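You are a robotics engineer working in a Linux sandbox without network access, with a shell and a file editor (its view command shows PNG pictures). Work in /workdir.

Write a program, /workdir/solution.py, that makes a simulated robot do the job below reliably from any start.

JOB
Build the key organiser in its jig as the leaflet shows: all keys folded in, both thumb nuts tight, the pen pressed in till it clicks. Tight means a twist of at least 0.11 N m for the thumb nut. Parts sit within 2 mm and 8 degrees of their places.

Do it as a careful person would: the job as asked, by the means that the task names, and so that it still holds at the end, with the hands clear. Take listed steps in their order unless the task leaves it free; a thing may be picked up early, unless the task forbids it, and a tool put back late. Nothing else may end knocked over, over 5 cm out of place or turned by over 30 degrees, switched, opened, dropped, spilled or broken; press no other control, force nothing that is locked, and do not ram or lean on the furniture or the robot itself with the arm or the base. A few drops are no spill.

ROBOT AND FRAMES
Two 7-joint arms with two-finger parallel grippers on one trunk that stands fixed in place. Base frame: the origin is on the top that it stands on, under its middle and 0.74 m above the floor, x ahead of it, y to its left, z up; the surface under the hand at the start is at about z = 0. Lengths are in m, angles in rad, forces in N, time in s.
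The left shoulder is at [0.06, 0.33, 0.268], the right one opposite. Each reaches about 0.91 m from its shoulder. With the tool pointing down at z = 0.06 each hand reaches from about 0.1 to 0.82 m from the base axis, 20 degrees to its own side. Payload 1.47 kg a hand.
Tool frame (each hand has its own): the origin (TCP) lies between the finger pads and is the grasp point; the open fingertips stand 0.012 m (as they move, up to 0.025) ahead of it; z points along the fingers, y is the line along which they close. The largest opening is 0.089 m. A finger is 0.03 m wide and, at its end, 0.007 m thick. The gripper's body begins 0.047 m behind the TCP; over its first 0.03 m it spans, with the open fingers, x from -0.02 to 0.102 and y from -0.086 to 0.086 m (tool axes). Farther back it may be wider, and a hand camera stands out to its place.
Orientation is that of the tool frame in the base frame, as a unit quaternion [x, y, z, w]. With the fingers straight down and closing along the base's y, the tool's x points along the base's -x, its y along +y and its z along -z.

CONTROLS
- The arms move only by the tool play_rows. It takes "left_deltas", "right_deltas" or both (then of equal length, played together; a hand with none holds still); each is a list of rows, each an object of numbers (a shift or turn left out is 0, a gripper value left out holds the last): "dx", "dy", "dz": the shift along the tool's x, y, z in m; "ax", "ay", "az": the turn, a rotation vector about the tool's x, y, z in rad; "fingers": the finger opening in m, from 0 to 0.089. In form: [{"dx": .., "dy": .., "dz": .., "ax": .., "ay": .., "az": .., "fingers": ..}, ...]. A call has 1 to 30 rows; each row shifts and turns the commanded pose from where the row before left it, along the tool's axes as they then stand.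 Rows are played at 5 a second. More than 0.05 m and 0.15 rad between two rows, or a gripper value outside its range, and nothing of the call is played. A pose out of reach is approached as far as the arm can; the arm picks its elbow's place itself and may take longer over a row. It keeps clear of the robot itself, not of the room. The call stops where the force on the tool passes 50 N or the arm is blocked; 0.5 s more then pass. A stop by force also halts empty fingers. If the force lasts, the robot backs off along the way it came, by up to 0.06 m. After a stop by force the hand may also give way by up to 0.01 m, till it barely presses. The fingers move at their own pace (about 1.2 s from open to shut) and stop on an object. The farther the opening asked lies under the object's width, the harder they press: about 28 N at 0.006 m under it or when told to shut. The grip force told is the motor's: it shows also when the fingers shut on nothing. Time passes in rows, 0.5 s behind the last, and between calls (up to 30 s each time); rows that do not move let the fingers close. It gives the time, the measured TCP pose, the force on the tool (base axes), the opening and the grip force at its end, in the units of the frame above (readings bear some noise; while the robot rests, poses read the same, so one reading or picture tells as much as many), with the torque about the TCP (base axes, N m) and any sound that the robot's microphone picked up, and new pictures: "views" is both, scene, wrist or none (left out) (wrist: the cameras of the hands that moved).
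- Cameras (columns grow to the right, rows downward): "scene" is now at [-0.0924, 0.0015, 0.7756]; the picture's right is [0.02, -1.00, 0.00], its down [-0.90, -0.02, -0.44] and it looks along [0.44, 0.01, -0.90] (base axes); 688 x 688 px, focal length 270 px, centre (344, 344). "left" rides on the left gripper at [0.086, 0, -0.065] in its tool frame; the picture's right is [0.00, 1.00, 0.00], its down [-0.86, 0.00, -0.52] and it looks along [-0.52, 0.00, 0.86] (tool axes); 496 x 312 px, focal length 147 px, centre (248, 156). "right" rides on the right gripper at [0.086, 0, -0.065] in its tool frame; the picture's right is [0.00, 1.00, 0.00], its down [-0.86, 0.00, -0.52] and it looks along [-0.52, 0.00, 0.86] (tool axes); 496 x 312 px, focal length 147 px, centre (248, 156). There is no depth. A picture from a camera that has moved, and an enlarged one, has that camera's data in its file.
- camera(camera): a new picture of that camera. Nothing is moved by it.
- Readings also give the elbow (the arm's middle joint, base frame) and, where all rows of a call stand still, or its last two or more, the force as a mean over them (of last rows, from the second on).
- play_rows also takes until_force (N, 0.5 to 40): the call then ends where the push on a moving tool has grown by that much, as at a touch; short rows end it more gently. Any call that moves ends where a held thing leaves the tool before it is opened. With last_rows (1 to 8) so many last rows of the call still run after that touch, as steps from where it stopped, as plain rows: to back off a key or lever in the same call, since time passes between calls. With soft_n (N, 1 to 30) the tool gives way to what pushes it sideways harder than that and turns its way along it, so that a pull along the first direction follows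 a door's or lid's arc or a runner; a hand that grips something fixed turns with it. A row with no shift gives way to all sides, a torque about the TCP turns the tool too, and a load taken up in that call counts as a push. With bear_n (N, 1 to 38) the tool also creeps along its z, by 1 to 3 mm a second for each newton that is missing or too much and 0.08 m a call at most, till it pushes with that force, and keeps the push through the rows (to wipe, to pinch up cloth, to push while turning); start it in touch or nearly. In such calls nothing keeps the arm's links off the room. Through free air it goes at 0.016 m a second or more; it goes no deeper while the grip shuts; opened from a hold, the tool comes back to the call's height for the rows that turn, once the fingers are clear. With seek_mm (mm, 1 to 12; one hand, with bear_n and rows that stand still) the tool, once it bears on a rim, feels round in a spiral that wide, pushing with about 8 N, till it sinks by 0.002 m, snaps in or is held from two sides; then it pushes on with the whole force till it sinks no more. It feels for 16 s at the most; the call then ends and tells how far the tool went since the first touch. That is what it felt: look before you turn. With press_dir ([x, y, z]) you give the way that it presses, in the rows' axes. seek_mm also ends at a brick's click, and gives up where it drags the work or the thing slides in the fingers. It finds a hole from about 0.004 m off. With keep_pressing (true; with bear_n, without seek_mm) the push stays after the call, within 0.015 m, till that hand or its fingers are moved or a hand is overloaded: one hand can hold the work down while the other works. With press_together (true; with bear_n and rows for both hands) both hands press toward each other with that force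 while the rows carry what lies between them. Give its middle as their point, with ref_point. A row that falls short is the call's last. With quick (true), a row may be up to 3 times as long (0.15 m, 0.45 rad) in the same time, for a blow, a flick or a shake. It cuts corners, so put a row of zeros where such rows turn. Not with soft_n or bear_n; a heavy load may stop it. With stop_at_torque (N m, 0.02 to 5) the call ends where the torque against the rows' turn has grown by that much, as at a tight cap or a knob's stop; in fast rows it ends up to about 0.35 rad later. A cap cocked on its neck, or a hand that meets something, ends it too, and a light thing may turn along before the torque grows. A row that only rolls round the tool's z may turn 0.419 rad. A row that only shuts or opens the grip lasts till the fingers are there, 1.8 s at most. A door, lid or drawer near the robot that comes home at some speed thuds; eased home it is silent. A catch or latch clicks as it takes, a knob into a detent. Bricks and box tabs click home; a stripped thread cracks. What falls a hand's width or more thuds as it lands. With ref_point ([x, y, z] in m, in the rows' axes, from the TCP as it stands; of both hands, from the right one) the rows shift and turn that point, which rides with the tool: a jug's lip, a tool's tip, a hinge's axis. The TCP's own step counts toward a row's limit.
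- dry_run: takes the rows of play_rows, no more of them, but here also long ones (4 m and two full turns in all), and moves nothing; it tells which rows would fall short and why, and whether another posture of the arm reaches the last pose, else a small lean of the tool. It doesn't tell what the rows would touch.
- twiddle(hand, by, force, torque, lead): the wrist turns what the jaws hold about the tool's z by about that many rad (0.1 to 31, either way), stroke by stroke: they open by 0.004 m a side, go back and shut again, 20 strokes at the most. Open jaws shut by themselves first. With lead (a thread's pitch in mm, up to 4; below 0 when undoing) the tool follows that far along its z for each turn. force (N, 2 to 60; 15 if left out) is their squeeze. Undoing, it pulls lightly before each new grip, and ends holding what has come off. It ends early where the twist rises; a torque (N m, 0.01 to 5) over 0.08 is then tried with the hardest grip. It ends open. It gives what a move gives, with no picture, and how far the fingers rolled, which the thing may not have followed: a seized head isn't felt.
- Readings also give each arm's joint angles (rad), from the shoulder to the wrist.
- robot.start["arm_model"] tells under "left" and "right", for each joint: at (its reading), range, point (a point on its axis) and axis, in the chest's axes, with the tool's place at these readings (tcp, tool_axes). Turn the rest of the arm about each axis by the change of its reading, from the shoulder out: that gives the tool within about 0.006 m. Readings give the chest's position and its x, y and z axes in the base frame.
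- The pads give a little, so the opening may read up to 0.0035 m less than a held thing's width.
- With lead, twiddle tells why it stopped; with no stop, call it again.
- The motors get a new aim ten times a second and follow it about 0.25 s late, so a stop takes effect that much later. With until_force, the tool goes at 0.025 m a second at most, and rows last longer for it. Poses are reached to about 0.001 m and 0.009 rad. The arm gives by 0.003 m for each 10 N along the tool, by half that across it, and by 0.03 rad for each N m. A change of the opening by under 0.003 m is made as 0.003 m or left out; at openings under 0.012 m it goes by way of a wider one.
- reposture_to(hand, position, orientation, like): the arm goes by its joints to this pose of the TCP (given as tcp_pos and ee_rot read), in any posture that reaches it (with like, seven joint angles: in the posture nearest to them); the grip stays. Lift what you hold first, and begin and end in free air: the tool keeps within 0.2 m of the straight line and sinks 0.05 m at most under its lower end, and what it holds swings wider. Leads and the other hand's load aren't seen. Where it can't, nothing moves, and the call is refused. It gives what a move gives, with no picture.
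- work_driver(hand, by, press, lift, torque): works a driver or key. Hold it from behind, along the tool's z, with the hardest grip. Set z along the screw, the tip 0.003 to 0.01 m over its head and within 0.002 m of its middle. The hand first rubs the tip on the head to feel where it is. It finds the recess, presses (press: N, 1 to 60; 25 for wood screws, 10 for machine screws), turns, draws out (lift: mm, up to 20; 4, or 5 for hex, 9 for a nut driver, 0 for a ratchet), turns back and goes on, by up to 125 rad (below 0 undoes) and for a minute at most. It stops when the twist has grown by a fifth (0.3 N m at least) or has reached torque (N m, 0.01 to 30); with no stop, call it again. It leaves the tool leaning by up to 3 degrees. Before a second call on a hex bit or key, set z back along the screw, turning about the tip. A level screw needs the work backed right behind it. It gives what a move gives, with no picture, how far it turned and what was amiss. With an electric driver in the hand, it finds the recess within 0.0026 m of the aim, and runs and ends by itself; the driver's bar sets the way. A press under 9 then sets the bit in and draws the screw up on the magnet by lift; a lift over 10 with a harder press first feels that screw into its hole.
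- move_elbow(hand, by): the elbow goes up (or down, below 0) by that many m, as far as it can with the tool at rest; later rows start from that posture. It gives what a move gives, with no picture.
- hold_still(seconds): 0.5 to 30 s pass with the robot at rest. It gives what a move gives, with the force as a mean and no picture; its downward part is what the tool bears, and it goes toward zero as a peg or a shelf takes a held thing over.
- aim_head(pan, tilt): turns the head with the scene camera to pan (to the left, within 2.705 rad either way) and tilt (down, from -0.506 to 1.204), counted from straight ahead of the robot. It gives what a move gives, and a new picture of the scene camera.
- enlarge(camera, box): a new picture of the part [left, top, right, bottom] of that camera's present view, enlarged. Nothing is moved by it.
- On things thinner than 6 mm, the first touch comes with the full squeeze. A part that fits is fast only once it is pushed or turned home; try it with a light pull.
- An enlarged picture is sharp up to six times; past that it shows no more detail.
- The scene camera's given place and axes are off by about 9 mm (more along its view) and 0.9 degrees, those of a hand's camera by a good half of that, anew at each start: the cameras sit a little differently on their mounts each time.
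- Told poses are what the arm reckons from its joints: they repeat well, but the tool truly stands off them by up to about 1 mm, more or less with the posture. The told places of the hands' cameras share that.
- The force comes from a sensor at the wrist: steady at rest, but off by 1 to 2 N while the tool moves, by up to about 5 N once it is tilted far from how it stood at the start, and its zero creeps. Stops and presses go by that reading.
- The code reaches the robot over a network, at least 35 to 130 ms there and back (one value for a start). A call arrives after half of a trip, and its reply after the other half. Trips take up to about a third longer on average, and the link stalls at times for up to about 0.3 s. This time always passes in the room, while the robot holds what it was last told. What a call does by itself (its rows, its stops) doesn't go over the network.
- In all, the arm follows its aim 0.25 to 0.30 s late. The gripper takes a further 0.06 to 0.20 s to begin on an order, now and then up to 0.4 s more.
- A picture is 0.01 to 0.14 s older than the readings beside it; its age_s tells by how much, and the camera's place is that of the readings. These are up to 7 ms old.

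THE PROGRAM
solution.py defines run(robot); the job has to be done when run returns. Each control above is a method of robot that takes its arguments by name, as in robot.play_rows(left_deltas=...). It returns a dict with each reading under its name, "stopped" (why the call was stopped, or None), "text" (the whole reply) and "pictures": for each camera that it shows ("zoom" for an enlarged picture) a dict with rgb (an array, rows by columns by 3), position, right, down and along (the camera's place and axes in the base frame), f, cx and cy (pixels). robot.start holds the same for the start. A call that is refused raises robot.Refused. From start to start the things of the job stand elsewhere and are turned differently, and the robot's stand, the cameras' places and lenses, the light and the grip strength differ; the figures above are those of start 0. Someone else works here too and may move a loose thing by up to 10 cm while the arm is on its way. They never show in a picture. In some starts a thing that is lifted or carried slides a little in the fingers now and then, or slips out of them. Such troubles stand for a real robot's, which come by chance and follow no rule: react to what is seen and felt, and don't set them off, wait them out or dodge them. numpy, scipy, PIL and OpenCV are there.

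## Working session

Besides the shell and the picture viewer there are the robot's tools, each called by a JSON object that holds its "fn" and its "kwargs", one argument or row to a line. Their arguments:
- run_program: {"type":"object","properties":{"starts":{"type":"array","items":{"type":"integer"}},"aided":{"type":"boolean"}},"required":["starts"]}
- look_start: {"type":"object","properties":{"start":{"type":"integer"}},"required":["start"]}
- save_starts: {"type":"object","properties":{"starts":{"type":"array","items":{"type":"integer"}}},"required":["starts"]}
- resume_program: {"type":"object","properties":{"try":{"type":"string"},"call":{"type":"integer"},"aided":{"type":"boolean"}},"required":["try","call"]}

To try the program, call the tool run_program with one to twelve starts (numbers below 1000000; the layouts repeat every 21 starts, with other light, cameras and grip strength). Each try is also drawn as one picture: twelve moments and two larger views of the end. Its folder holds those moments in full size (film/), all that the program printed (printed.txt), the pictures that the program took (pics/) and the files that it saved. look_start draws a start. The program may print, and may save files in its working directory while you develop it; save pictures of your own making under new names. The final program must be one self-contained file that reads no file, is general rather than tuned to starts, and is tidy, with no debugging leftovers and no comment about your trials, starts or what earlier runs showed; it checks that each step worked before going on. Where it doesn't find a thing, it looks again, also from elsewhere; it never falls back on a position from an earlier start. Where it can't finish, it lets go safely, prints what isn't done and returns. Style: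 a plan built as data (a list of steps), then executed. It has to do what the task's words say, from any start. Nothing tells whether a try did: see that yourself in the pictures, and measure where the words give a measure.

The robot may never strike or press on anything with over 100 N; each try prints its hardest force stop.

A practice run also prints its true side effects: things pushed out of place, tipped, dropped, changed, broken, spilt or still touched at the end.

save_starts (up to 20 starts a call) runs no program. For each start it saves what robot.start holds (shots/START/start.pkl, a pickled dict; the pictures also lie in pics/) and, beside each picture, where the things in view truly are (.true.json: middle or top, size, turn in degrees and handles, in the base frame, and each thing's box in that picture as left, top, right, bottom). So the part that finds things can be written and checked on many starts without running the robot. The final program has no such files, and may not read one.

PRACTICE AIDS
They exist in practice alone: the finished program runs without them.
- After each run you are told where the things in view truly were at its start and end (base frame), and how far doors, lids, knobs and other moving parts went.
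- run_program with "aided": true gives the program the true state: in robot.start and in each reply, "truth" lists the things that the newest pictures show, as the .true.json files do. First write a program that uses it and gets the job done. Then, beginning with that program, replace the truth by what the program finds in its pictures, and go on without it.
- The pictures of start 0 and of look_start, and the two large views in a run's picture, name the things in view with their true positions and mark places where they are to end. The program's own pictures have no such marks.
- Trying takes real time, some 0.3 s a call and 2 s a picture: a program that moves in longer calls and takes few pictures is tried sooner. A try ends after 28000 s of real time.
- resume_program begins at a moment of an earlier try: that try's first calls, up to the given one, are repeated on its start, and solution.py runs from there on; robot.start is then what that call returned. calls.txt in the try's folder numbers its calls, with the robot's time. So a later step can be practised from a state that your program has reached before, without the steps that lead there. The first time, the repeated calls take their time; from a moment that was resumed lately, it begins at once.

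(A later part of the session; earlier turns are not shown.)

```bash
cd /workdir; cat src/j_job.py
```

```text
# ---------------------------------------------------------------- the work

TIGHT, THREAD_LEAD = 0.16, 0.8
ATTEMPTS = 6
SLIPPED = np.array([4 * MM, 0.6 * MM, 1.5 * MM, 1.5 * DEG, 5 * DEG, 3 * DEG])


class Builder:
    """Fetches the parts and puts them in their places."""

    def __init__(self, robot, plan):
        self.arms = []
        self.arms += [Arm(robot, name, self.arms) for name in ("left", "right")]
        self.mover = Mover(self.arms)
        self.scene = Scene(self.arms, self.mover, [step.kind for step in plan])

    def do(self, step):
        """Does a step, trying again where something goes amiss, and tells if it is done."""
        for _ in range(ATTEMPTS):
            try:
                step.method(self, self.fetch(step), step)
                return True
            except Dropped as dropped:
                print(dropped)
                self.scene.lose(dropped.thing)
            except Trouble as trouble:
                print(trouble)
                for arm in self.arms:
                    if arm.held:
                        arm.held.misses += 1
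        return False

    def seats(self, step):
        """The equal poses of a step's part in its place."""
        base = self.scene.jig.frame @ BASE_IN_JIG if self.scene.base is None else self.scene.base
        return [base @ step.seat @ spin for spin in step.kind.turns]

    # ---- getting a part into a hand

    def fetch(self, step):
        """Gets the step's part into a hand in a hold that lets it go to its place: that arm."""
        for _ in range(6):
            arm = next((arm for arm in self.arms if arm.held), None) or self.pick(self.scene.find(step.kind), step)
            if arm.held.use == LAY or arm.held.misses > 1:
                self.lay_down(arm)
            elif arm.held.use == PASS:
                self.hand_over(arm)
            else:
                return arm
        raise Trouble(f"the {step.kind.name} could not be brought into a good hold")

    def pick(self, thing, step):
        """Looks at a thing from near and takes it: the arm that holds it."""
        arm = chosen = None
        for _ in range(4):
            options = options_for(thing, self.scene.solids(thing))
            if not options:
                self.scene.lose(thing)
                raise Trouble(f"there is no room to take the {thing.kind.name}")
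            near = [option for option in options if chosen and (option.use == chosen.use or chosen.use == LAY)
                    and option.cost < chosen.cost + 1 and np.less(apart(option.tool, chosen.tool), (20 * MM, 14 * DEG)).all()]
            if near and options[0].cost > near[0].cost - 3:
                self.take(arm, thing, near[0])
                return arm
            arm, chosen = self.go_over(options, step)
            if abs(arm.gap - chosen.hold.opening) > 3 * MM:
                arm.grip(chosen.hold.opening)
            self.scene.confirm(arm, thing)
        raise Trouble(f"the {thing.kind.name} looks different each time")

    def go_over(self, options, step):
        """Brings a hand above the best of the options that it can carry through: the arm and the option."""
        options = options[:70]
        costs = np.array([[option.cost for option in options]] * 2)
        direct = [index for index, option in enumerate(options) if option.use == FIT]
        seats = self.seats(step)[::1 + len(step.kind.turns) // 5]
        for arm, row in zip(self.arms, costs):
            if direct:
                ends = np.array([[seat @ options[index].hold.tool] for index in direct for seat in seats])
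                row[direct] += self.mover.postures(arm, ends)[1].reshape(len(direct), -1).min(1)
        stranded = [options[index]._replace(use=LAY) for index in direct]
        costs = np.c_[costs, np.array([[option.cost + 5 for option in stranded]] * 2)]
        options = options + stranded
        chains = [[hoisted(option.tool @ slid(z=-40 * MM)), option.tool @ slid(z=-14 * MM), option.tool] for option in options]
        arm, index = self.mover.go_to_best(chains, costs)
        return arm, options[index]

    def take(self, arm, thing, option):
        """Closes the hand on a thing and lifts it."""
        arm.reach(option.tool @ slid(z=-12 * MM), gap=option.hold.opening)
        try:
            self.close_on(arm, thing, option)
        except Trouble:
            self.scene.lose(thing)
            raise
        self.scene.loose.remove(thing)
        arm.held = thing
        arm.move(shifted(arm.aim, 12 * MM * Z), stride=6 * MM)
        self.mover.rise(arm)

    def close_on(self, arm, thing, option):
        """Feels the last of the way to a hold and shuts the fingers; where that fails, draws back."""
        hold, back = option.hold, option.tool @ slid(z=-25 * MM)
        if arm.feel(option.tool @ slid(z=option.on_floor * 3 * MM), 3) and (inverse(arm.tool) @ option.tool)[2, 3] > 3 * MM:
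            arm.move(back)
            raise Trouble(f"the fingers met something on their way to the {thing.kind.name}")
        if option.on_floor and bite(hold) < 2.5 * MM:
            arm.bear(4, gap=0)
        else:
            arm.grip(0)
        if abs(arm.gap - hold.width + 1 * MM) > 3.5 * MM:
            arm.grip(hold.opening)
            arm.move(back)
            raise Trouble(f"the fingers did not close on the {thing.kind.name} as they should")
        thing.grip, thing.hold, thing.use, thing.misses = inverse(arm.tool) @ thing.frame, hold, option.use, 0
        thing.grip[1, 3] -= (thing.grip @ hold.tool)[1, 3]

    def sight_held(self, arm, view):
        """Renews the grip of the thing in the hand from a picture.

        A small thing shows its depth poorly, so it is taken to keep that unless the picture says otherwise."""
        thing, own = arm.held, view.seen_from(view.tool)
        slack = np.array([5 * MM, 0.4 * MM, (0.7 if np.ptp(thing.shape.points) > 0.1 else 0.08) * MM, 1.5 * DEG, 3 * DEG, 4 * DEG])
        grip = refine(thing.shape, thing.grip, [own], (4, 2.5, 1.5, 0.8, 0.6), slack=slack)
        merit = support(thing.shape, grip, [own])[0]
        if merit < 0.55:
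            slipped = tracked(thing.shape, thing.grip, [own], SLIPPED, slack=np.maximum(slack, 0.5 * MM))
            merit, grip = slipped if slipped[0] > merit + 0.05 else (merit, grip)
        if merit < 0.3:
            raise Trouble(f"the {thing.kind.name} does not sit in the fingers as it should")
        thing.grip, thing.frame = grip, view.tool @ grip

    def lay_down(self, arm):
        """Sets the thing in the hand down on a free spot of the table, as upright as may be."""
        thing, width = arm.held, arm.held.hold.width
        frame, _ = laid(thing.shape, inverse(thing.grip), width)
        reach = np.linalg.norm(thing.shape.points - thing.shape.middle, axis=1).max()
        spots = np.array([(x, y, 10 * MM) for x in np.arange(0.2, 0.42, 0.02) for y in np.arange(-0.5, 0.5, 0.02)])
        solids = self.scene.solids() + [(each.shape, each.frame) for each in self.mover.standing]
        room = np.min([shape.distance(apply(inverse(where), spots)) for shape, where in solids], axis=0) - reach
        prices = 6 * shortfall(room, 55 * MM) + 3 * np.linalg.norm(spots - (0.33, arm.chain.shoulder[1] / 4, 0), axis=1)
        chains, costs = [], []
        for index in np.argsort(prices)[:12:2]:
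            for yaw in np.arange(12) * 30 * DEG:
                place = level(spots[index] * (1, 1, 0), yaw) @ shifted(frame, -apply(frame, thing.shape.middle) * (1, 1, 0))
                tool = place @ inverse(thing.grip)
                chains.append([hoisted(tool, thing), shifted(tool, 8 * MM * Z), tool])
                room = clearances(hand(width, width + SPARE), [shifted(tool, 3 * MM * Z)], solids)[0]
                costs.append(prices[index] + 50 * shortfall(room, 2 * MM))
        _, index = self.mover.go_to_best(chains, costs, [arm])
        arm.move(chains[index][1])
        arm.feel(shifted(chains[index][2], -4 * MM * Z), 2.5)
        arm.let_go(width + SPARE)
        arm.move(arm.aim @ slid(z=-20 * MM))
        self.mover.rise(arm)
        if tilt_of(thing.frame) < 40 * DEG:
            thing.frame = righted(thing.frame)
        thing.frame = thing.kind.tidy(shifted(thing.frame, -Z * apply(thing.frame, thing.shape.points)[:, 2].min()))
        self.scene.loose.append(thing)

    def hand_over(self, giver):
        """Passes the thing in the air to the other hand, which takes it as it must be held."""
        thing, taker = giver.held, giver.other
        first = thing.hold._replace(tool=inverse(thing.grip))
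        meetings = [(frame, hold) for hold in second_holds(thing.kind, first)[:6]
                    for frame in meeting_poses(first.tool, hold.tool, -np.sign(giver.chain.shoulder[1]))]
        if not meetings:
            thing.use = LAY
            return
        takes = np.array([[frame @ hold.tool @ slid(z=-back * MM) for back in (90, 0)] for frame, hold in meetings])
        postures, costs = self.mover.postures(taker, takes)
        costs += [hold_cost(hold) + max(tool[2, 2], 0) for (_, hold), tool in zip(meetings, takes[:, 1])]
        _, index = self.mover.go_to_best([[frame @ first.tool] for frame, _ in meetings], costs, [giver])
        hold = meetings[index][1]
        self.mover.travel(taker, takes[index, 0], postures[index], beside=True)
        taker.grip(hold.opening)
        views, others = [], giver.screens(giver.tool, giver.gap)
        for aside, back in ((25 * MM, 75 * MM), (0, 35 * MM)):
            taker.reach(thing.frame @ hold.tool @ slid(0, aside, -back))
            views.append(taker.snap(box_round(thing.shape, thing.frame, 6 * MM), 5))
        merit, frame = tracked(thing.shape, thing.frame, views, NEARLY * 0.6, others)
        taken = Thing(thing.kind, aligned(thing.kind, frame if merit > 0.3 else thing.frame, views, others))
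        taker.reach(taken.frame @ hold.tool @ slid(z=-14 * MM))
        self.close_on(taker, taken, Option(0, FIT, hold, taken.frame @ hold.tool, False))
        giver.let_go(first.width + SPARE)
        taker.held = taken
        giver.move(giver.aim @ slid(z=-80 * MM))
        taker.move(taker.aim @ slid(z=-40 * MM))

    # ---- putting a part in its place

    def present(self, arm, step):
        """Holds the part beside and above its place and sees both in one picture: the tool's pose for that place."""
        thing, scene = arm.held, self.scene
        for _ in range(3):
            chains, costs = [], []
            for seat in self.seats(step):
                goal = seat @ inverse(thing.grip)
                above = hoisted(shifted(goal, (step.entry + 16) * MM * Z), thing)
                hidden, tool = min((self.hindrance(arm, above @ slid(x * MM, y * MM)) + math.hypot(x, y) / 150, (x, y))
                                   for x in (0, -20, -40) for y in (0, 25, -25, 36, -36))
                chains.append([hoisted(above @ slid(*np.array(tool) * MM), thing), shifted(goal, step.entry * MM * Z), goal])
                costs.append(hidden)
            self.mover.go_to_best(chains, costs, [arm])
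            view = arm.snap(np.vstack([box_round(JIG, scene.jig.frame, 2 * MM), box_round(thing.shape, thing.frame, 4 * MM)]), 4)
            self.sight_held(arm, view)
            if scene.sight_jig(view):
                return self.goal_for(arm, step)
            print("the jig is not where it was")
            scene.find_jig()
        raise Trouble("the jig cannot be made out from near")

    def hindrance(self, arm, tool):
        """The share of the posts' tops that the camera would not see from this pose."""
        base = self.scene.jig.frame @ BASE_IN_JIG
        points = apply(base, POSTS.skin[POSTS.skin[:, 2] > 22 * MM][::3])
        return 3 * (1 - arm.sight(tool).shows(points, [(arm.held.shape, tool @ arm.held.grip)], 15).mean())

    def goal_for(self, arm, step):
        thing = arm.held
        seat = min(self.seats(step), key=lambda each: apart(each, thing.frame)[1])
        if thing.kind.round:
            seat = pose(seat[:3, 3], righted(thing.frame)[:3, :3])
        return seat @ inverse(thing.grip)

    def lower(self, arm, step, force):
        """Lowers the part into its place till it touches: how far above its seat it then is, in mm."""
        goal = self.present(arm, step)
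        arm.reach(shifted(goal, (step.entry + 12) * MM * Z), shifted(goal, (step.entry + 4) * MM * Z))
        arm.feel(shifted(goal, -2.5 * MM * Z), force)
        return self.height(arm, step)

    def height(self, arm, step):
        return (arm.held.frame[2, 3] - self.seats(step)[0][2, 3]) / MM

    def release(self, arm):
        """Opens the hand and draws it back."""
        thing = arm.let_go(arm.held.hold.width + 10 * MM)
        self.draw_back(arm)
        return thing

    def draw_back(self, arm):
        arm.move(arm.aim @ slid(z=-12 * MM), hoisted(arm.aim @ slid(z=-45 * MM)))

    def inspect(self, arm, step, thing):
        """Books a part as built if a picture, or else one from another side, shows it in its place."""
        scene = self.scene
        seat = min(self.seats(step), key=lambda each: apart(each, thing.frame)[1])
        thing.seat, thing.frame = inverse(scene.base) @ seat, seat
        scene.built.append(thing)
        for again in (False, True):
            if again:
                arm = self.look_down_at(thing.centre, yaw_of(arm.tool))
            view = arm.snap(box_round(JIG, scene.jig.frame, 2 * MM), 4)
            scene.sight_jig(view)
            if scene.is_seated(thing, view):
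                scene.wanted[thing.kind] -= 1
                return
        scene.built.remove(thing)
        scene.lose(thing)
        raise Trouble(f"the {thing.kind.name} does not lie as it should")

    def look_down_at(self, place, unlike):
        yaws = np.arange(12) * 30 * DEG
        goals = [[down_at(np.r_[place[:2], 0.11], yaw)] for yaw in yaws]
        return self.mover.go_to_best(goals, 2 - 2 * np.cos(yaws - unlike))[0]

    def drop_in(self, arm, step):
        """For the post scale, which goes into the pocket as far as the fingers let it and sinks the rest."""
        if self.lower(arm, step, 3) > step.entry - 0.9 and arm.held.misses:
            arm.bear(6, seek_mm=2)
        if self.height(arm, step) > step.entry - 0.9:
            arm.move(shifted(arm.aim, 10 * MM * Z))
            raise Trouble("the post scale caught on the pocket's rim")
        self.inspect(arm, step, self.release(arm))

    def slide_on(self, arm, step):
        """For parts that go down over the posts; one that lands on a post's top feels round for it."""
        thing, firm = arm.held, bite(arm.held.hold) > 2.5 * MM
        early = self.lower(arm, step, 5 if firm else 2.5) - step.entry
        if early > -4 and firm:
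            arm.bear(6, seek_mm=3)
        if self.height(arm, step) > step.entry - 4:
            thing.grip = inverse(arm.tool) @ shifted(thing.frame, -np.clip(early + 0.4, -2.5, 2.5) * MM * Z)
            arm.move(shifted(arm.aim, 10 * MM * Z))
            raise Trouble(f"the {step.kind.name} missed the post")
        self.inspect(arm, step, self.release(arm))

    def screw_on(self, arm, step):
        """Sets a nut on its post and turns it down till the wrist feels the twist asked for."""
        if self.lower(arm, step, 3) > step.entry - 1:
            arm.bear(6, seek_mm=2)
        place = self.goal_for(arm, step)[:3, 3] + 1.5 * MM * Z
        nut, arm.held = arm.held, None
        for _ in range(8):
            stopped = arm.call("twiddle", hand=arm.name, by=31, force=25, torque=TIGHT, lead=THREAD_LEAD)["stopped"]
            if "torque" in str(stopped) or arm.gap < nut.hold.width + 4 * MM:
                break
            arm.move(pose(place, righted(arm.aim @ FINGERS_DOWN)[:3, :3]) @ FINGERS_DOWN)
        self.draw_back(arm)
        if "torque" not in str(stopped):
            raise Dropped(nut)
        self.inspect(arm, step, nut)

    def press_in(self, arm, step):
        """Sets the pen into its slot and presses it down till it is heard to click."""
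        self.lower(arm, step, 3)
        for force in (10, 20, 30):
            reply = arm.bear(force)
            print(force, reply["text"][-300:], self.height(arm, step), arm.force, arm.torque)
        self.inspect(arm, step, self.release(arm))

    def finish(self):
        """Sets down what is still held and takes both hands clear."""
        for arm in self.arms:
            try:
                if arm.held:
                    self.lay_down(arm)
                arm.move(shifted(arm.aim, Z * max(0.15 - arm.aim[2, 3], 0.001)))
            except (Trouble, Dropped) as trouble:
                print(trouble)


# ---------------------------------------------------------------- the plan

Step = namedtuple("Step", "words kind seat entry method")


def seat_at(post, height):
    """A pose on the post scale, in mm: on one of its posts with x pointing inward, or (post 0) in its middle."""
    return level(np.array([post * POST_AT, 0, height]) * MM, math.pi * (post > 0))


def over_posts(words, kind, height, posts=(0,)):
    return [Step(words, kind, seat_at(post, height), POST_TOP - height, Builder.slide_on) for post in posts]


PLAN = [
    Step("lay the post scale in the jig's pocket", A_POST_SCALE, seat_at(0, 0), 4.6, Builder.drop_in),
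    *over_posts("put a brass key on its post, folded in", A_BRASS_KEY, 6.8, (1, -1)),
    *over_posts("put the liner on the posts", A_LINER, 9.0),
    *over_posts("put a steel key on its post, folded in", A_STEEL_KEY, 11.0, (1, -1)),
    *over_posts("put a spacer ring on its post", A_RING, 13.2, (1, -1)),
    *over_posts("put the pen scale on the posts, slot up", A_PEN_SCALE, 16.2),
    *[Step("screw a thumb nut on tight", A_NUT, seat_at(post, 30.2), 7.8, Builder.screw_on) for post in (1, -1)],
    Step("press the pen in till it clicks", A_PEN, seat_at(0, 22.7), 4.5, Builder.press_in),
]


def run(robot):
    builder, left = Builder(robot, PLAN), list(PLAN)
    try:
        builder.scene.survey()
        while left and builder.do(left[0]):
            print("done:", left.pop(0).words)
    except Trouble as trouble:
        print(trouble)
    builder.finish()
    for step in left:
        print("NOT DONE:", step.words)
```

```bash
cd /workdir; cat src/a_geom.py src/b_parts.py
```

```text
import itertools
import math
from collections import Counter, namedtuple
from functools import cached_property, lru_cache

import cv2
import numpy as np
from scipy.optimize import least_squares
from scipy.spatial import ConvexHull
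from scipy.spatial.transform import Rotation

MM = 0.001
DEG = math.pi / 180
X, Y, Z = np.eye(3)


# ---------------------------------------------------------------- poses

def turn(axis, angle):
    return Rotation.from_rotvec(np.asarray(axis, float) * angle).as_matrix()


def rotvec(matrix):
    return Rotation.from_matrix(matrix).as_rotvec()


def unit(vector):
    vector = np.asarray(vector, float)
    return vector / np.maximum(np.linalg.norm(vector, axis=-1, keepdims=True), 1e-12)


def pose(position=(0, 0, 0), rotation=None):
    """A 4 x 4 rigid transform."""
    result = np.eye(4)
    result[:3, 3] = position
    if rotation is not None:
        result[:3, :3] = rotation
    return result


def inverse(frame):
    return pose(-frame[:3, :3].T @ frame[:3, 3], frame[:3, :3].T)


def apply(frame, points):
    return np.asarray(points, float) @ frame[:3, :3].T + frame[:3, 3]


def shifted(frame, by):
    """The frame moved along the base's axes."""
    return pose(frame[:3, 3] + by, frame[:3, :3])


def slid(x=0.0, y=0.0, z=0.0):
    return pose((x, y, z))


def spun(axis, angle):
    return pose(rotation=turn(axis, angle))


def yaw_of(frame):
    return math.atan2(frame[1, 0], frame[0, 0])


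def tilt_of(frame):
    return math.acos(np.clip(frame[2, 2], -1, 1))


def apart(a, b):
    """Distance and angle between two frames."""
    return np.linalg.norm(a[:3, 3] - b[:3, 3]), np.linalg.norm(rotvec(a[:3, :3].T @ b[:3, :3]))


def about(point, frame):
    """The turn of the frame, made about that point."""
    return pose(point) @ frame @ pose(-np.asarray(point))


def righted(frame):
    """The frame turned upright by the shortest way."""
    return pose(frame[:3, 3], turn(unit(np.cross(frame[:3, 2], Z)), tilt_of(frame)) @ frame[:3, :3])


def level(position, yaw=0.0):
    return pose(position, turn(Z, yaw))


def on_table(frame):
    """The frame stood level on the table."""
    return level(frame[:3, 3] * (1, 1, 0), yaw_of(frame))


FINGERS_DOWN = spun(Y, math.pi)


# ---------------------------------------------------------------- shapes (given in mm)

def circle(radius, x=0.0, sides=24):
    angles = np.arange(sides) * 2 * math.pi / sides
    return np.c_[x + radius * np.cos(angles), radius * np.sin(angles)]


def oblong(length, width, radius=0.0, x=0.0, y=0.0, steps=4):
    """A rectangle, its corners rounded by radius."""
    corners = []
    for quarter, (sx, sy) in enumerate(((1, 1), (-1, 1), (-1, -1), (1, -1))):
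        for angle in np.linspace(0, math.pi / 2, steps + 1 if radius else 1) + quarter * math.pi / 2:
            corners.append((x + sx * (length / 2 - radius) + radius * math.cos(angle),
                            y + sy * (width / 2 - radius) + radius * math.sin(angle)))
    corners = np.array(corners)
    return corners[np.linalg.norm(corners - np.roll(corners, 1, 0), axis=1) > 1e-6]


def hull_planes(points):
    return np.unique(ConvexHull(points).equations.round(7), axis=0)


class Shape:
    """Convex solids for sight lines and clearances, and points on the edges that a picture shows."""

    def __init__(self, spacing=2.0):
        self.spacing = spacing * MM
        self.solids, self.corners, self.wells = [], [], []
        self.edges = np.zeros((0, 16))

    def solid(self, points):
        points = np.asarray(points, float) * MM
        self.solids.append(hull_planes(points))
        self.corners.append(points)
        return self

    def block(self, outline, low, high):
        """An upright solid whose edges are not looked for."""
        return self.solid([(x, y, z) for x, y in outline for z in (low, high)])

    def prism(self, outline, low, high, paint=1):
        return self.loft([np.c_[outline, np.full(len(outline), z)] for z in (low, high)], paint)

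    def loft(self, rings, paint=1):
        """A solid through rings of points that run anticlockwise about the way from the first to the last."""
        self.solid(np.vstack(rings))
        self._trace(np.array(rings) * MM, paint, -1)
        return self

    def well(self, outline, low, high, through=True):
        """A hole or a pocket in the solid that was added last."""
        rings = np.array([np.c_[outline, np.full(len(outline), z)] for z in (low, high)]) * MM
        self.wells.append((hull_planes(rings.reshape(-1, 3)), low * MM, high * MM, through))
        self._trace(rings, 0, len(self.wells) - 1)
        return self

    def _trace(self, rings, paint, well):
        along = np.roll(rings, -1, 1) - rings
        walls = unit(np.cross(along[:-1], rings[1:] - rings[:-1])) * (-1 if well >= 0 else 1)
        cap = np.tile(unit(np.cross(rings[0], along[0]).sum(0)), (1, rings.shape[1], 1))
        faces = np.concatenate([-cap, walls, cap])
        for k, ring in enumerate(rings):
            lengths = np.linalg.norm(along[k], axis=1)
            marks = np.r_[0, np.cumsum(lengths)]
            count = max(int(marks[-1] / self.spacing), 16 if marks[-1] > 10 * MM else 4)
            for at in (np.arange(count) + 0.37) * marks[-1] / count:
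                i = np.searchsorted(marks, at) - 1
                self._edge(ring[i] + along[k, i] * (at - marks[i]) / lengths[i], along[k, i],
                           faces[k, i], faces[k + 1, i], paint, well)
        for k in range(len(rings) - 1 if well < 0 else 0):
            for i, rise in enumerate(rings[k + 1] - rings[k]):
                count = int(np.linalg.norm(rise) / self.spacing)
                for share in (np.arange(count) + 0.5) / max(count, 1):
                    self._edge(rings[k, i] + rise * share, rise, walls[k, i - 1], walls[k, i], paint, well)

    def _edge(self, point, tangent, face_a, face_b, paint, well):
        sharp = face_a @ face_b < 0.5
        row = np.r_[point, unit(tangent), face_a, face_b, sharp, paint, len(self.solids) - 1, well]
        self.edges = np.vstack([self.edges, row])

    def join(self, other, frame):
        """Adds another shape that stands at frame, which may be turned only about z."""
        back = inverse(frame)
        edges = other.edges.copy()
        edges[:, :12] = (edges[:, :12].reshape(-1, 4, 3) @ frame[:3, :3].T).reshape(-1, 12)
        edges[:, :3] += frame[:3, 3]
        edges[:, 14] += len(self.solids)
        edges[:, 15] += (edges[:, 15] >= 0) * len(self.wells)
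        self.edges = np.vstack([self.edges, edges])
        self.solids += [planes @ back for planes in other.solids]
        self.corners += [apply(frame, points) for points in other.corners]
        self.wells += [(planes @ back, low + frame[2, 3], high + frame[2, 3], through)
                       for planes, low, high, through in other.wells]
        return self

    def only(self, wanted):
        """Keeps just the edge points for which wanted, given their places in mm, is true."""
        self.edges = self.edges[wanted(*self.edges[:, :3].T / MM)]
        return self

    @property
    def points(self):
        return np.vstack(self.corners)

    @property
    def middle(self):
        return (self.points.min(0) + self.points.max(0)) / 2

    @cached_property
    def skin(self):
        """Points along the edges of the solids, some millimetres apart."""
        points = []
        for corners in self.corners:
            hull = ConvexHull(corners)
            for face, (simplex, neighbours) in enumerate(zip(hull.simplices, hull.neighbors)):
                for k, neighbour in enumerate(neighbours):
                    if face < neighbour and hull.equations[face, :3] @ hull.equations[neighbour, :3] < 0.8:
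                        a, b = corners[np.delete(simplex, k)]
                        points.append(np.linspace(a, b, int(np.linalg.norm(b - a) / (4 * MM)) + 2))
        points = np.vstack(points)
        return points[np.unique((points / (1.5 * MM)).round(), axis=0, return_index=True)[1]]

    def distance(self, points):
        """A lower bound of the points' distances from the shape; below zero inside it."""
        return np.min([(points @ planes[:, :3].T + planes[:, 3]).max(-1) for planes in self.solids], axis=0)

    def hides(self, points, eye, owners=None):
        """Which of the points lie behind the shape as seen from eye, all in the shape's own frame."""
        hidden = np.zeros(len(points), bool)
        for index, planes in enumerate(self.solids):
            start = points @ planes[:, :3].T + planes[:, 3] + 0.1 * MM
            rate = planes[:, :3] @ eye + planes[:, 3] - start
            crossing = -start / np.where(np.abs(rate) < 1e-12, 1e-12, rate)
            behind = np.where(rate < 0, crossing, 0).max(1).clip(0) < np.where(rate >= 0, crossing, 1).min(1)
            hidden |= behind if owners is None else behind & (owners != index)
        return hidden

    def outline(self, eye):
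        """Indices of the edge points that face eye, and which of them lie on the silhouette."""
        points, sight = self.edges[:, :3], eye - self.edges[:, :3]
        front_a = (self.edges[:, 6:9] * sight).sum(1) > 0
        front_b = (self.edges[:, 9:12] * sight).sum(1) > 0
        rim = front_a != front_b
        seen = rim | (front_a & (self.edges[:, 12] > 0))
        for index, (planes, low, high, through) in enumerate(self.wells):
            mine = np.flatnonzero(self.edges[:, 15] == index)
            mouth = high if eye[2] > high else low
            deep = np.abs(points[mine, 2] - mouth) > 1e-6
            leave = points[mine] + sight[mine] * ((mouth - points[mine, 2]) / sight[mine, 2])[:, None]
            clear = (leave @ planes[:, :3].T + planes[:, 3]).max(1) < 1e-6
            seen[mine] = (~deep | clear) & (eye[2] > high or (through and eye[2] < low))
            if through and (leave[deep] @ planes[:, :3].T + planes[:, 3]).max(1).min() < 1e-6:
                reach = points[mine] + sight[mine] * ((low + high - mouth - points[mine, 2]) / sight[mine, 2])[:, None]
                rim[mine] &= (reach @ planes[:, :3].T + planes[:, 3]).max(1) < 1e-6
            else:
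                rim[mine] = False
        seen = np.flatnonzero(seen)
        if len(self.solids) > 1:
            seen = seen[~self.hides(points[seen], eye, self.edges[seen, 14])]
        return seen, rim[seen]


# ---------------------------------------------------------------- the kit and the gripper

POST_AT, POST_TOP = 47, 32
PLATE = oblong(120, 26, 13, steps=5)
SLOT_OUTLINE = oblong(67.4, 7.7)
KEY_OUTLINE = [(10.8, 4), (9.9, 7.3), (7.3, 9.9), (3.7, 11), (-3.7, 11), (-7.3, 9.9), (-9.9, 7.3), (-11, 3.7),
               (-11, -3.7), (-9.9, -7.3), (-7.3, -9.9), (-3.7, -11), (3.7, -11), (7.3, -9.9), (9.9, -7.3),
               (10.8, -4), (41.1, -4), (43.9, -1.3), (37, 3.7), (34, 1.1), (31, 3.3), (28, 0.8), (24.9, 3.6),
               (22, 1.5), (19.2, 4)]


def holed_plate(thickness):
    shape = Shape().prism(PLATE, 0, thickness)
    for x in (POST_AT, -POST_AT):
        shape.well(circle(3.1, x), 0, thickness)
    return shape


def posts():
    shape, profile = Shape(1.0), ((2.5, 6), (2.5, POST_TOP - 1), (1.6, POST_TOP))
    for x in (POST_AT, -POST_AT):
        shape.loft([np.c_[circle(radius, x, 16), np.full(16, z)] for radius, z in profile], paint=2)
    return shape


def barrel():
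    """The pen without its tab, along x with its tip ahead."""
    profile = ((3, -32.2), (3, 21.5), (0.4, 32.2))
    return Shape(1.2).loft([np.c_[np.full(16, x), circle(radius, sides=16)] for radius, x in profile])


def parts_board(stands):
    """A board with its felt, whose rim is looked for, and the little stands that carry the parts."""
    shape = Shape(8.0).prism(oblong(157.4, 197.6), 7.9, 8).only(lambda x, y, z: z > 7.95)
    shape.block(oblong(170, 210), 0, 7.7)
    for length, width, x, y, top in stands:
        shape.block(oblong(length, width, x=x, y=y), 8, top)
    return shape


def finger():
    """The finger on the tool's +y side, from the end of its pad's face."""
    shape = Shape(1.5)
    for width, inner, outer, end, radius, length in ((29, 0, 2, -1.2, 2.3, 40), (32, 2, 6.9, 0, 3.6, 42),
                                                     (15.9, 6.9, 13.9, -6.4, 7.9, 52)):
        x, z = oblong(width, length, radius, y=end - length / 2, steps=3).T
        shape.loft([np.c_[x, np.full(len(x), y), z] for y in (outer, inner)])
    points, owners = shape.edges[:, :3], shape.edges[:, 14]
    buried = [((points @ planes[:, :3].T + planes[:, 3]).max(1) < 0.3 * MM) & (owners != index)
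              for index, planes in enumerate(shape.solids)]
    shape.edges[:, 12] = 0
    return shape.only(lambda x, y, z: (z > -34) & ~np.any(buried, axis=0))


KEY_STANDS = [(36, 11, -28, y, 16) for y in (-30, -75)]
PLATE_STANDS = [(8, 21, x, y, 16) for y in (70, 20) for x in (25, -25)]
BRASS_BOARD = parts_board(KEY_STANDS + PLATE_STANDS + [(11, 11, 48, y, 16) for y in (-30, -75)])
STEEL_BOARD = parts_board(KEY_STANDS + PLATE_STANDS[:2] + [(77, 5, 0, y, 13) for y in (13.5, 26.5)]
                          + [(5, 18, x, 20, 13) for x in (36, -36)])
BOARD = parts_board([])
LEAFLET = Shape(10.0).loft([[(x, y, z) for y, z in ((-96, 0), (96, 0), (-48, 265), (-52, 265))] for x in (-210, 210)])
JIG = Shape(3.0).prism(oblong(159.4, 71.4, 5), 0, 18).well(oblong(121.2, 27.2), 13.4, 18, through=False)
POSTS = posts()
POST_SCALE = Shape().prism(PLATE, 0, 6).join(POSTS, np.eye(4))
KEY = Shape(1.2).prism(KEY_OUTLINE, 0, 2.2).well(circle(3.1), 0, 2.2)
LINER = holed_plate(2)
RING = Shape(1.2).prism(circle(8.85), 0, 3).well(circle(3.1), 0, 3)
PEN_SCALE = holed_plate(8).well(SLOT_OUTLINE, 3.5, 8, through=False)
SLOT = Shape().block(PLATE, 0, 8).well(SLOT_OUTLINE, 3.5, 8, through=False).only(lambda x, y, z: z > 7)
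NUT = (Shape(1.2).prism(circle(7), -6, -2.1).only(lambda x, y, z: z < -2.2)
       .prism(circle(9.8), -2.1, 6).well(circle(2.6), -6, 6, through=False))
BARREL = barrel()
PEN = barrel().join(Shape(0.8).prism(oblong(15.8, 6), 2.8, 10), np.eye(4))
WITHIN_TAB = np.array(list(itertools.product(np.linspace(-8, 8, 33), (-1.5, 1.5), (3.3, 6.5, 9.2)))) * MM
FINGER = finger()
PALM = Shape().block(oblong(60, 90, x=8), -100, -47)
FOOT = Shape().block(circle(82), 0, 65).block(circle(56), 65, 320)
BULK = Shape().block(oblong(128, 80, x=42), -110, -47).block(oblong(90, 90, 30, steps=1), -300, -100)


def fingertip(gap):
    """How far the fingertips stand ahead of the tool's origin at this opening."""
    return (math.sqrt(55 ** 2 - (gap / MM / 2 - 8.95) ** 2) - 30.24) * MM


def fingers(gap):
    side = slid(0, gap / 2, fingertip(gap))
    return Shape().join(FINGER, side).join(FINGER, spun(Z, math.pi) @ side)


def linkage(gap):
    """The bars that carry the fingers."""
    half, tip = gap / MM / 2, fingertip(gap) / MM
    shape = Shape()
    for side in (1, -1):
        section = [(half + 2, tip - 42), (half + 16, tip - 36), (min(half + 54, 87), -38), (45, -75), (10, -50)]
        shape.solid([(x, side * y, z) for y, z in section for x in (-18, 18)])
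    return shape
```

```bash
cd /workdir; cat src/c_fit.py
```

```text
# ---------------------------------------------------------------- pictures and model fitting

class View:
    """A picture, the pose of its camera (x right, y down, z along) and what stands in front of it."""

    def __init__(self, rgb, camera, focal, centre, screens=()):
        self.rgb, self.camera, self.focal = rgb, camera, focal
        self.centre = np.asarray(centre, float) - 0.5
        self.screens = list(screens)
        self.size = np.array(rgb.shape[1::-1])

    def project(self, points):
        local = (np.asarray(points) - self.camera[:3, 3]) @ self.camera[:3, :3]
        depth = np.maximum(local[..., 2:], 1e-3)
        return self.centre + self.focal * local[..., :2] / depth, depth[..., 0]

    def on_level(self, pixels, height):
        """Where the sight lines of the pixels meet a level plane."""
        flat = (np.asarray(pixels, float) - self.centre) / self.focal
        rays = np.concatenate([flat, np.ones_like(flat[..., :1])], -1) @ self.camera[:3, :3].T
        return self.camera[:3, 3] + rays * (height - self.camera[2, 3]) / np.minimum(rays[..., 2:], -1e-3)

    def shows(self, points, others=(), border=3):
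        """Which points lie in the picture and behind nothing known."""
        pixels = self.project(points)[0]
        seen = ((pixels > border) & (pixels < self.size - 1 - border)).all(1)
        for shape, frame in self.screens + list(others):
            back = inverse(frame)
            seen[seen] = ~shape.hides(apply(back, points[seen]), apply(back, self.camera[:3, 3]))
        return seen

    def from_above(self, centre, radius, pitch):
        """The square round centre as a camera at the same place would see it looking straight down."""
        eye, size = self.camera[:3, 3], int(2 * radius / pitch)
        plan = View(np.empty((size, size, 0)), pose(eye, turn(X, math.pi)), (eye[2] - centre[2]) / pitch,
                    size / 2 + (eye - centre)[:2] * (1, -1) / pitch, self.screens)
        pixels = self.project(plan.on_level(np.dstack(np.meshgrid(*[np.arange(size)] * 2)), centre[2]))[0]
        finer = pitch * self.focal / np.linalg.norm(centre - eye)
        plan.rgb = sample(cv2.GaussianBlur(self.tone, (0, 0), max(0.35 * finer, 0.3)), pixels)
        plan.open = sample(self.open, pixels, cv2.BORDER_CONSTANT)
        return plan

    def seen_from(self, frame):
        """The same picture with its places given in the frame's own axes."""
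        back = inverse(frame)
        return View(self.rgb, back @ self.camera, self.focal, self.centre + 0.5,
                    [(shape, back @ each) for shape, each in self.screens])

    @cached_property
    def tone(self):
        return cv2.GaussianBlur(self.rgb.astype(np.float32), (0, 0), 0.6)

    @cached_property
    def open(self):
        """One where the picture is not covered by a screen, a half along the screens' outline, else zero."""
        mask = np.ones(self.size[::-1], np.float32)
        for shape, frame in self.screens:
            for corners in shape.corners:
                pixels, depth = self.project(apply(frame, corners))
                if depth.min() > 20 * MM:
                    cv2.fillConvexPoly(mask, cv2.convexHull(pixels.round().astype(np.int32)), 0)
        return (cv2.erode(mask, np.ones((9, 9))) + cv2.dilate(mask, np.ones((9, 9)))) / 2

    @lru_cache(maxsize=20)
    def cues(self, paint, blur):
        """Two layers for the direction of any edge, as a doubled angle, and two for the way out of the paint."""
        if blur:
            return cv2.GaussianBlur(self.cues(paint, 0), (0, 0), blur) * np.float32(blur)
        root = np.sqrt(self.tone + 20)
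        colour = 2 * root - root.mean(2, keepdims=True)
        (dx, px), (dy, py) = ([cv2.Sobel(layer, -1, *way, scale=1 / 8) for layer in (colour, paint(self.tone))]
                              for way in ((1, 0), (0, 1)))
        edge = np.dstack([(dx * dx - dy * dy).mean(2), 2 * (dx * dy).mean(2)])
        edge /= (dx * dx + dy * dy).mean(2, keepdims=True) + 0.4 ** 2
        outward = -np.dstack([px, py]) / (np.hypot(px, py)[..., None] + 0.12)
        return (np.dstack([edge, outward]) * (self.open[..., None] > 0.9)).astype(np.float32)


def sample(image, pixels, border=cv2.BORDER_REPLICATE):
    grid = pixels.reshape(-1, pixels.shape[-2], 2).astype(np.float32)
    return cv2.remap(image, grid, None, cv2.INTER_LINEAR, borderMode=border).reshape(pixels.shape[:-1] + image.shape[2:])


Trace = namedtuple("Trace", "index rim points pixels normals slopes scale")


def trace(shape, frame, view, others=(), screened=True):
    """The shape's visible edge points in a view, their outward normals there, and how they follow the pose."""
    eye = view.camera[:3, 3]
    index, rim = shape.outline(apply(inverse(frame), eye))
    points = apply(frame, shape.edges[index, :3])
    if screened:
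        keep = view.shows(points, others)
        keep[keep] = view.open[tuple(view.project(points[keep])[0].round().astype(int).T[::-1])] != 0.5
        index, rim, points = index[keep], rim[keep], points[keep]
    edges = shape.edges[index]
    pixels, depth = view.project(points)
    across = unit(np.cross(edges[:, 3:6] @ frame[:3, :3].T, points - eye))
    outward = (edges[:, 6:9] + edges[:, 9:12]) @ frame[:3, :3].T
    across *= np.where((across * outward).sum(1) < 0, -1, 1)[:, None]
    flat = across @ view.camera[:3, :2]
    scale = view.focal / depth / np.linalg.norm(flat, axis=1)
    slopes = np.c_[across, np.cross(points - frame[:3, 3], across)] * scale[:, None]
    return Trace(index, rim, points, pixels, unit(flat), slopes, view.focal / depth)


def uncrowded(found, gap):
    """Leaves out the inner edges that run within gap pixels of the silhouette."""
    keep = np.ones(len(found.index), bool)
    if found.rim.any() and not found.rim.all():
        away = found.pixels[~found.rim, None] - found.pixels[found.rim]
        nearest = (away ** 2).sum(2).argmin(1)
        away = away[np.arange(len(nearest)), nearest]
        keep[~found.rim] = np.abs((away * found.normals[found.rim][nearest]).sum(1)) > gap
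    return Trace(*(column[keep] for column in found))


def contrasts(view, found, reach):
    """Edge strength along each normal, every half pixel out to reach."""
    steps = np.arange(-2 * reach - 1, 2 * reach + 2) * 0.5
    line = found.pixels[:, None] + steps[:, None] * found.normals[:, None]
    side = found.normals[:, None, ::-1] * (1, -1)
    profile = sum(sample(view.tone, line + side * k) for k in (-1.2, 0, 1.2)) / 3
    change = profile[:, 2:] - profile[:, :-2]
    light = (profile[:, 2:] + profile[:, :-2]).mean(2) / 2
    grey = change.mean(2, keepdims=True)
    strength = np.sqrt(grey[..., 0] ** 2 + 3 * ((change - grey) ** 2).mean(2))
    return steps[1:-1], strength * 12 / np.sqrt(light + 25)


def peaks(steps, strength, most=4):
    """The offsets and strengths of each row's strongest local maxima."""
    before, here, after = strength[:, :-2], strength[:, 1:-1], strength[:, 2:]
    height = np.where((here > before) & (here >= after), here, 0)
    offset = steps[1:-1] + 0.25 * ((after - before) / np.maximum(2 * here - before - after, 1e-6)).clip(-1, 1)
    best = np.argsort(-height, axis=1)[:, :most]
    return np.take_along_axis(offset, best, 1), np.take_along_axis(height, best, 1)


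def nudged(frame, step):
    return pose(frame[:3, 3] + step[:3], turn(step[3:], 1.0) @ frame[:3, :3])


FREE = np.array([30 * MM] * 3 + [30 * DEG] * 3)
FLAT = np.array([30 * MM] * 2 + [0.5 * MM] + [0.15 * DEG] * 2 + [30 * DEG])


def refine(shape, frame, views, widths=(3.0, 1.5, 0.8, 0.6), others=(), prior=None, slack=FREE):
    """Pulls a pose onto the edges in the views; widths are the rounds' catch ranges in pixels.

    The shape may be a list, with one shape for each view."""
    prior = frame if prior is None else prior
    shapes = shape if isinstance(shape, list) else [shape] * len(views)
    for width in widths:
        slopes, offsets, weights = [], [], []
        for shape, view in zip(shapes, views):
            found = uncrowded(trace(shape, frame, view, others), 1.5 + 2.5 * width)
            if len(found.index) >= 4:
                offset, height = peaks(*contrasts(view, found, math.ceil(2.5 * width) + 1))
                slopes.append(found.slopes)
                offsets.append(offset)
                weights.append(height ** 2 / (height ** 2 + 8 ** 2) * np.sqrt(height / 20))
        if not slopes:
            break
        slopes, offsets, weights = np.vstack(slopes), np.vstack(offsets), np.vstack(weights)
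        drift, step = offset_of(frame, prior), np.zeros(6)
        for _ in range(6):
            miss = offsets - (slopes @ step)[:, None]
            belief = weights * np.exp(-0.5 * (miss / width) ** 2)
            belief /= (belief.sum(1, keepdims=True) + 0.15) * (2 * width) ** 2
            step = np.linalg.solve(slopes.T @ (slopes * belief.sum(1)[:, None]) + np.diag(slack ** -2.0),
                                   slopes.T @ (belief * offsets).sum(1) - drift / slack ** 2)
        frame = nudged(frame, step)
    return frame


def support(shape, frame, views, others=()):
    """How well the views' edges bear a pose out, from 0 to 1, and on how many edge points that rests."""
    marks = []
    for shape, view in zip(shape if isinstance(shape, list) else [shape] * len(views), views):
        found = uncrowded(trace(shape, frame, view, others), 2.5)
        if len(found.index) >= 4:
            offset, height = peaks(*contrasts(view, found, 3))
            marks.append((height ** 2 / (height ** 2 + 6 ** 2) * np.exp(-0.5 * (offset / 0.7) ** 2)).max(1))
    marks = np.concatenate(marks) if marks else np.zeros(0)
    return marks.sum() / (len(marks) + 5), len(marks)


def tracked(shape, frame, views, doubt, others=(), slack=None):
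    """The best fit from many starts within doubt of the frame, with its support less a price for the distance."""
    fits = []
    for step in np.random.default_rng(0).normal(size=(40, 6)) * doubt * np.linspace(0, 1.3, 40)[:, None]:
        start = nudged(frame, step)
        fit = refine(shape, start, views, (4, 2.5, 1.5, 0.8, 0.6), others, start, doubt if slack is None else slack)
        price = 0.008 * ((offset_of(fit, frame) / doubt) ** 2).sum()
        fits.append((support(shape, fit, views, others)[0] - price, fit))
    return max(fits, key=lambda each: each[0])


def offset_of(frame, origin):
    """The step that leads from origin to frame."""
    return np.r_[frame[:3, 3] - origin[:3, 3], rotvec(frame[:3, :3] @ origin[:3, :3].T)]


def calibration(sightings):
    """The turn and shift of a camera on its tool under which its sightings agree.

    Each is a view, a shape, its pose as fitted there, and whether it rides on the tool or lies on the table.
    What lies on the table is one and the same thing."""
    weights = []
    for view, shape, frame, rides in sightings:
        slopes = trace(shape, frame, view, screened=not rides).slopes
        doubt = np.repeat((0.1 * MM, 0.4 * DEG) if rides else (0.25 * MM, 0.1 * DEG), 3)
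        weights.append(np.linalg.inv(np.linalg.cholesky(9 * np.linalg.inv(slopes.T @ slopes) + np.diag(doubt ** 2))))
    lying = next((frame for _, _, frame, rides in sightings if not rides), np.eye(4))

    def misses(guess):
        change, place = nudged(np.eye(4), guess[:6]), level(lying[:3, 3] * (1, 1, 0) + guess[6:9], yaw_of(lying) + guess[9])
        terms = [weight @ offset_of(view.tool @ change @ inverse(view.tool) @ frame, view.tool if rides else place)
                 for weight, (view, _, frame, rides) in zip(weights, sightings)]
        return np.concatenate(terms + [guess[3:6] / DEG, [guess[8] / (0.7 * MM)], guess[6:]])

    return nudged(np.eye(4), least_squares(misses, np.zeros(10), x_scale=MM).x[:6])


def cue_weights(normals, painted):
    """What each layer of the cues counts for on an edge with this outward normal."""
    x, y = normals[..., 0], normals[..., 1]
    return np.stack([x * x - y * y, 2 * x * y, x * painted, y * painted], -1)


def silhouette_marks(shape, positions, rotations, view, paint, blur):
    """How well the silhouette and the holes' mouths fit the view's blurred cues, for many poses at once."""
    edges = shape.edges[::1 + len(shape.edges) // 300].astype(np.float32)
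    to_camera = (view.camera[:3, :3].T @ rotations).astype(np.float32)
    origin = ((positions - view.camera[:3, 3]) @ view.camera[:3, :3]).astype(np.float32)
    eyes = -(origin[:, None] @ to_camera)[:, 0]
    front_a, front_b = (eyes @ faces.T > (faces * edges[:, :3]).sum(1) for faces in (edges[:, 6:9], edges[:, 9:12]))
    mouths = np.where(np.abs(edges[:, 8]) > 0.9, front_a, front_b)
    which, index = np.nonzero(np.where(edges[:, 15] < 0, front_a != front_b, mouths))
    points, tangents, outward = ((to_camera @ vectors.T)[which, :, index]
                                 for vectors in (edges[:, :3], edges[:, 3:6], edges[:, 6:9] + edges[:, 9:12]))
    points += origin[which]
    across = np.cross(tangents, points)
    normals = unit(across[:, :2]) * np.sign((across * outward).sum(1))[:, None]
    pixels = view.centre + view.focal * points[:, :2] / np.maximum(points[:, 2:], 1e-3)
    pixels = np.resize(pixels, (len(pixels) // 1000 + 1, 1000, 2))
    cues = sample(view.cues(paint, blur), pixels, cv2.BORDER_CONSTANT).reshape(-1, 4)[:len(index)]
    marks = (cues * cue_weights(normals, edges[index, 13] == 1)).sum(1)
    return np.bincount(which, marks, len(positions)) / (np.bincount(which, minlength=len(positions)) + 1)


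def search(shape, paint, frames, views, spread, blurs=(2.5, 1.8, 1.2, 0.8, 0.6), crowd=240):
    """The best pose near the frames, by a crowd of trial poses that closes in; blurs are in mm.

    The spread is that of shifts along and turns about the base axes. The shape may be a list, one for each view."""
    dice = np.random.default_rng(0)
    shapes = shape if isinstance(shape, list) else [shape] * len(views)
    middle = shapes[0].points.mean(0)
    places, rotations = np.array([apply(frame, middle) for frame in frames]), np.array(frames)[:, :3, :3]
    for step, blur in enumerate(np.repeat(blurs, 2)):
        parents = np.arange(crowd * (1 if step else 3)) % len(places)
        moves = dice.normal(size=(len(parents), 6)) * spread * 0.72 ** step * dice.uniform(0.2, 1, (len(parents), 1))
        moves[:len(places)] = 0
        places = places[parents] + moves[:, :3]
        rotations = Rotation.from_rotvec(moves[:, 3:]).as_matrix() @ rotations[parents]
        marks = 0
        for shape, view in zip(shapes, views):
            pixels = blur * MM * view.focal / view.project(places[0])[1]
            marks = marks + silhouette_marks(shape, places - rotations @ middle, rotations, view, paint,
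                                             1.5 ** round(math.log(max(pixels, 1), 1.5)))
        best = np.argsort(-marks)[:12]
        places, rotations = places[best], rotations[best]
    return pose(places[0] - rotations[0] @ middle, rotations[0])


def propose(kind, view, centre, radius, most):
    """Likely poses of a kind of thing round centre, by sliding its silhouettes over the view from above."""
    middle = kind.shape.points.mean(0)
    reach = np.linalg.norm(kind.shape.points - middle, axis=1).max()
    centre = np.r_[centre[:2], kind.height * MM]
    plan = view.from_above(centre, radius + reach, kind.pitch * MM)
    anchor, size, pad = plan.project(centre)[0], plan.size[0], int(3 * reach / MM / kind.pitch)
    weights = cue_weights(np.tile(circle(1, sides=16), (2, 1)), np.arange(32) >= 16).astype(np.float32)
    maps = np.pad(np.tensordot(weights, plan.cues(kind.paint, 1.2), (1, 2)), ((0, 0), (pad, pad), (pad, pad)))
    best, which = np.zeros((size, size), np.float32), np.zeros((size, size), int)
    for index, rotation in enumerate(kind.attitudes):
        found = trace(kind.shape, pose(centre - rotation @ middle, rotation), plan, screened=False)
        rim = np.flatnonzero(found.rim)[::1 + found.rim.sum() // 90]
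        offsets = (found.pixels[rim] - anchor).round().astype(int).clip(-pad, pad) + pad
        layers = np.round(np.arctan2(*found.normals[rim].T[::-1]) * 8 / math.pi).astype(int) % 16
        marks = np.zeros_like(best)
        for (x, y), layer in zip(offsets, layers + 16 * (kind.shape.edges[found.index[rim], 13] == 1)):
            marks += maps[layer, y:y + size, x:x + size]
        marks /= len(rim)
        which[marks > best] = index
        best = np.maximum(best, marks)
    apart_by = 2 * int(0.4 * min(reach, 25 * MM) / MM / kind.pitch) + 1
    rows, columns = np.nonzero((best == cv2.dilate(best, np.ones((apart_by, apart_by)))) & (best > 0.1))
    proposals = []
    for k in np.argsort(-best[rows, columns])[:most]:
        rotation, place = kind.attitudes[which[rows[k], columns[k]]], plan.on_level((columns[k], rows[k]), centre[2])
        proposals.append((best[rows[k], columns[k]], pose(place - rotation @ middle, rotation)))
    return proposals
```

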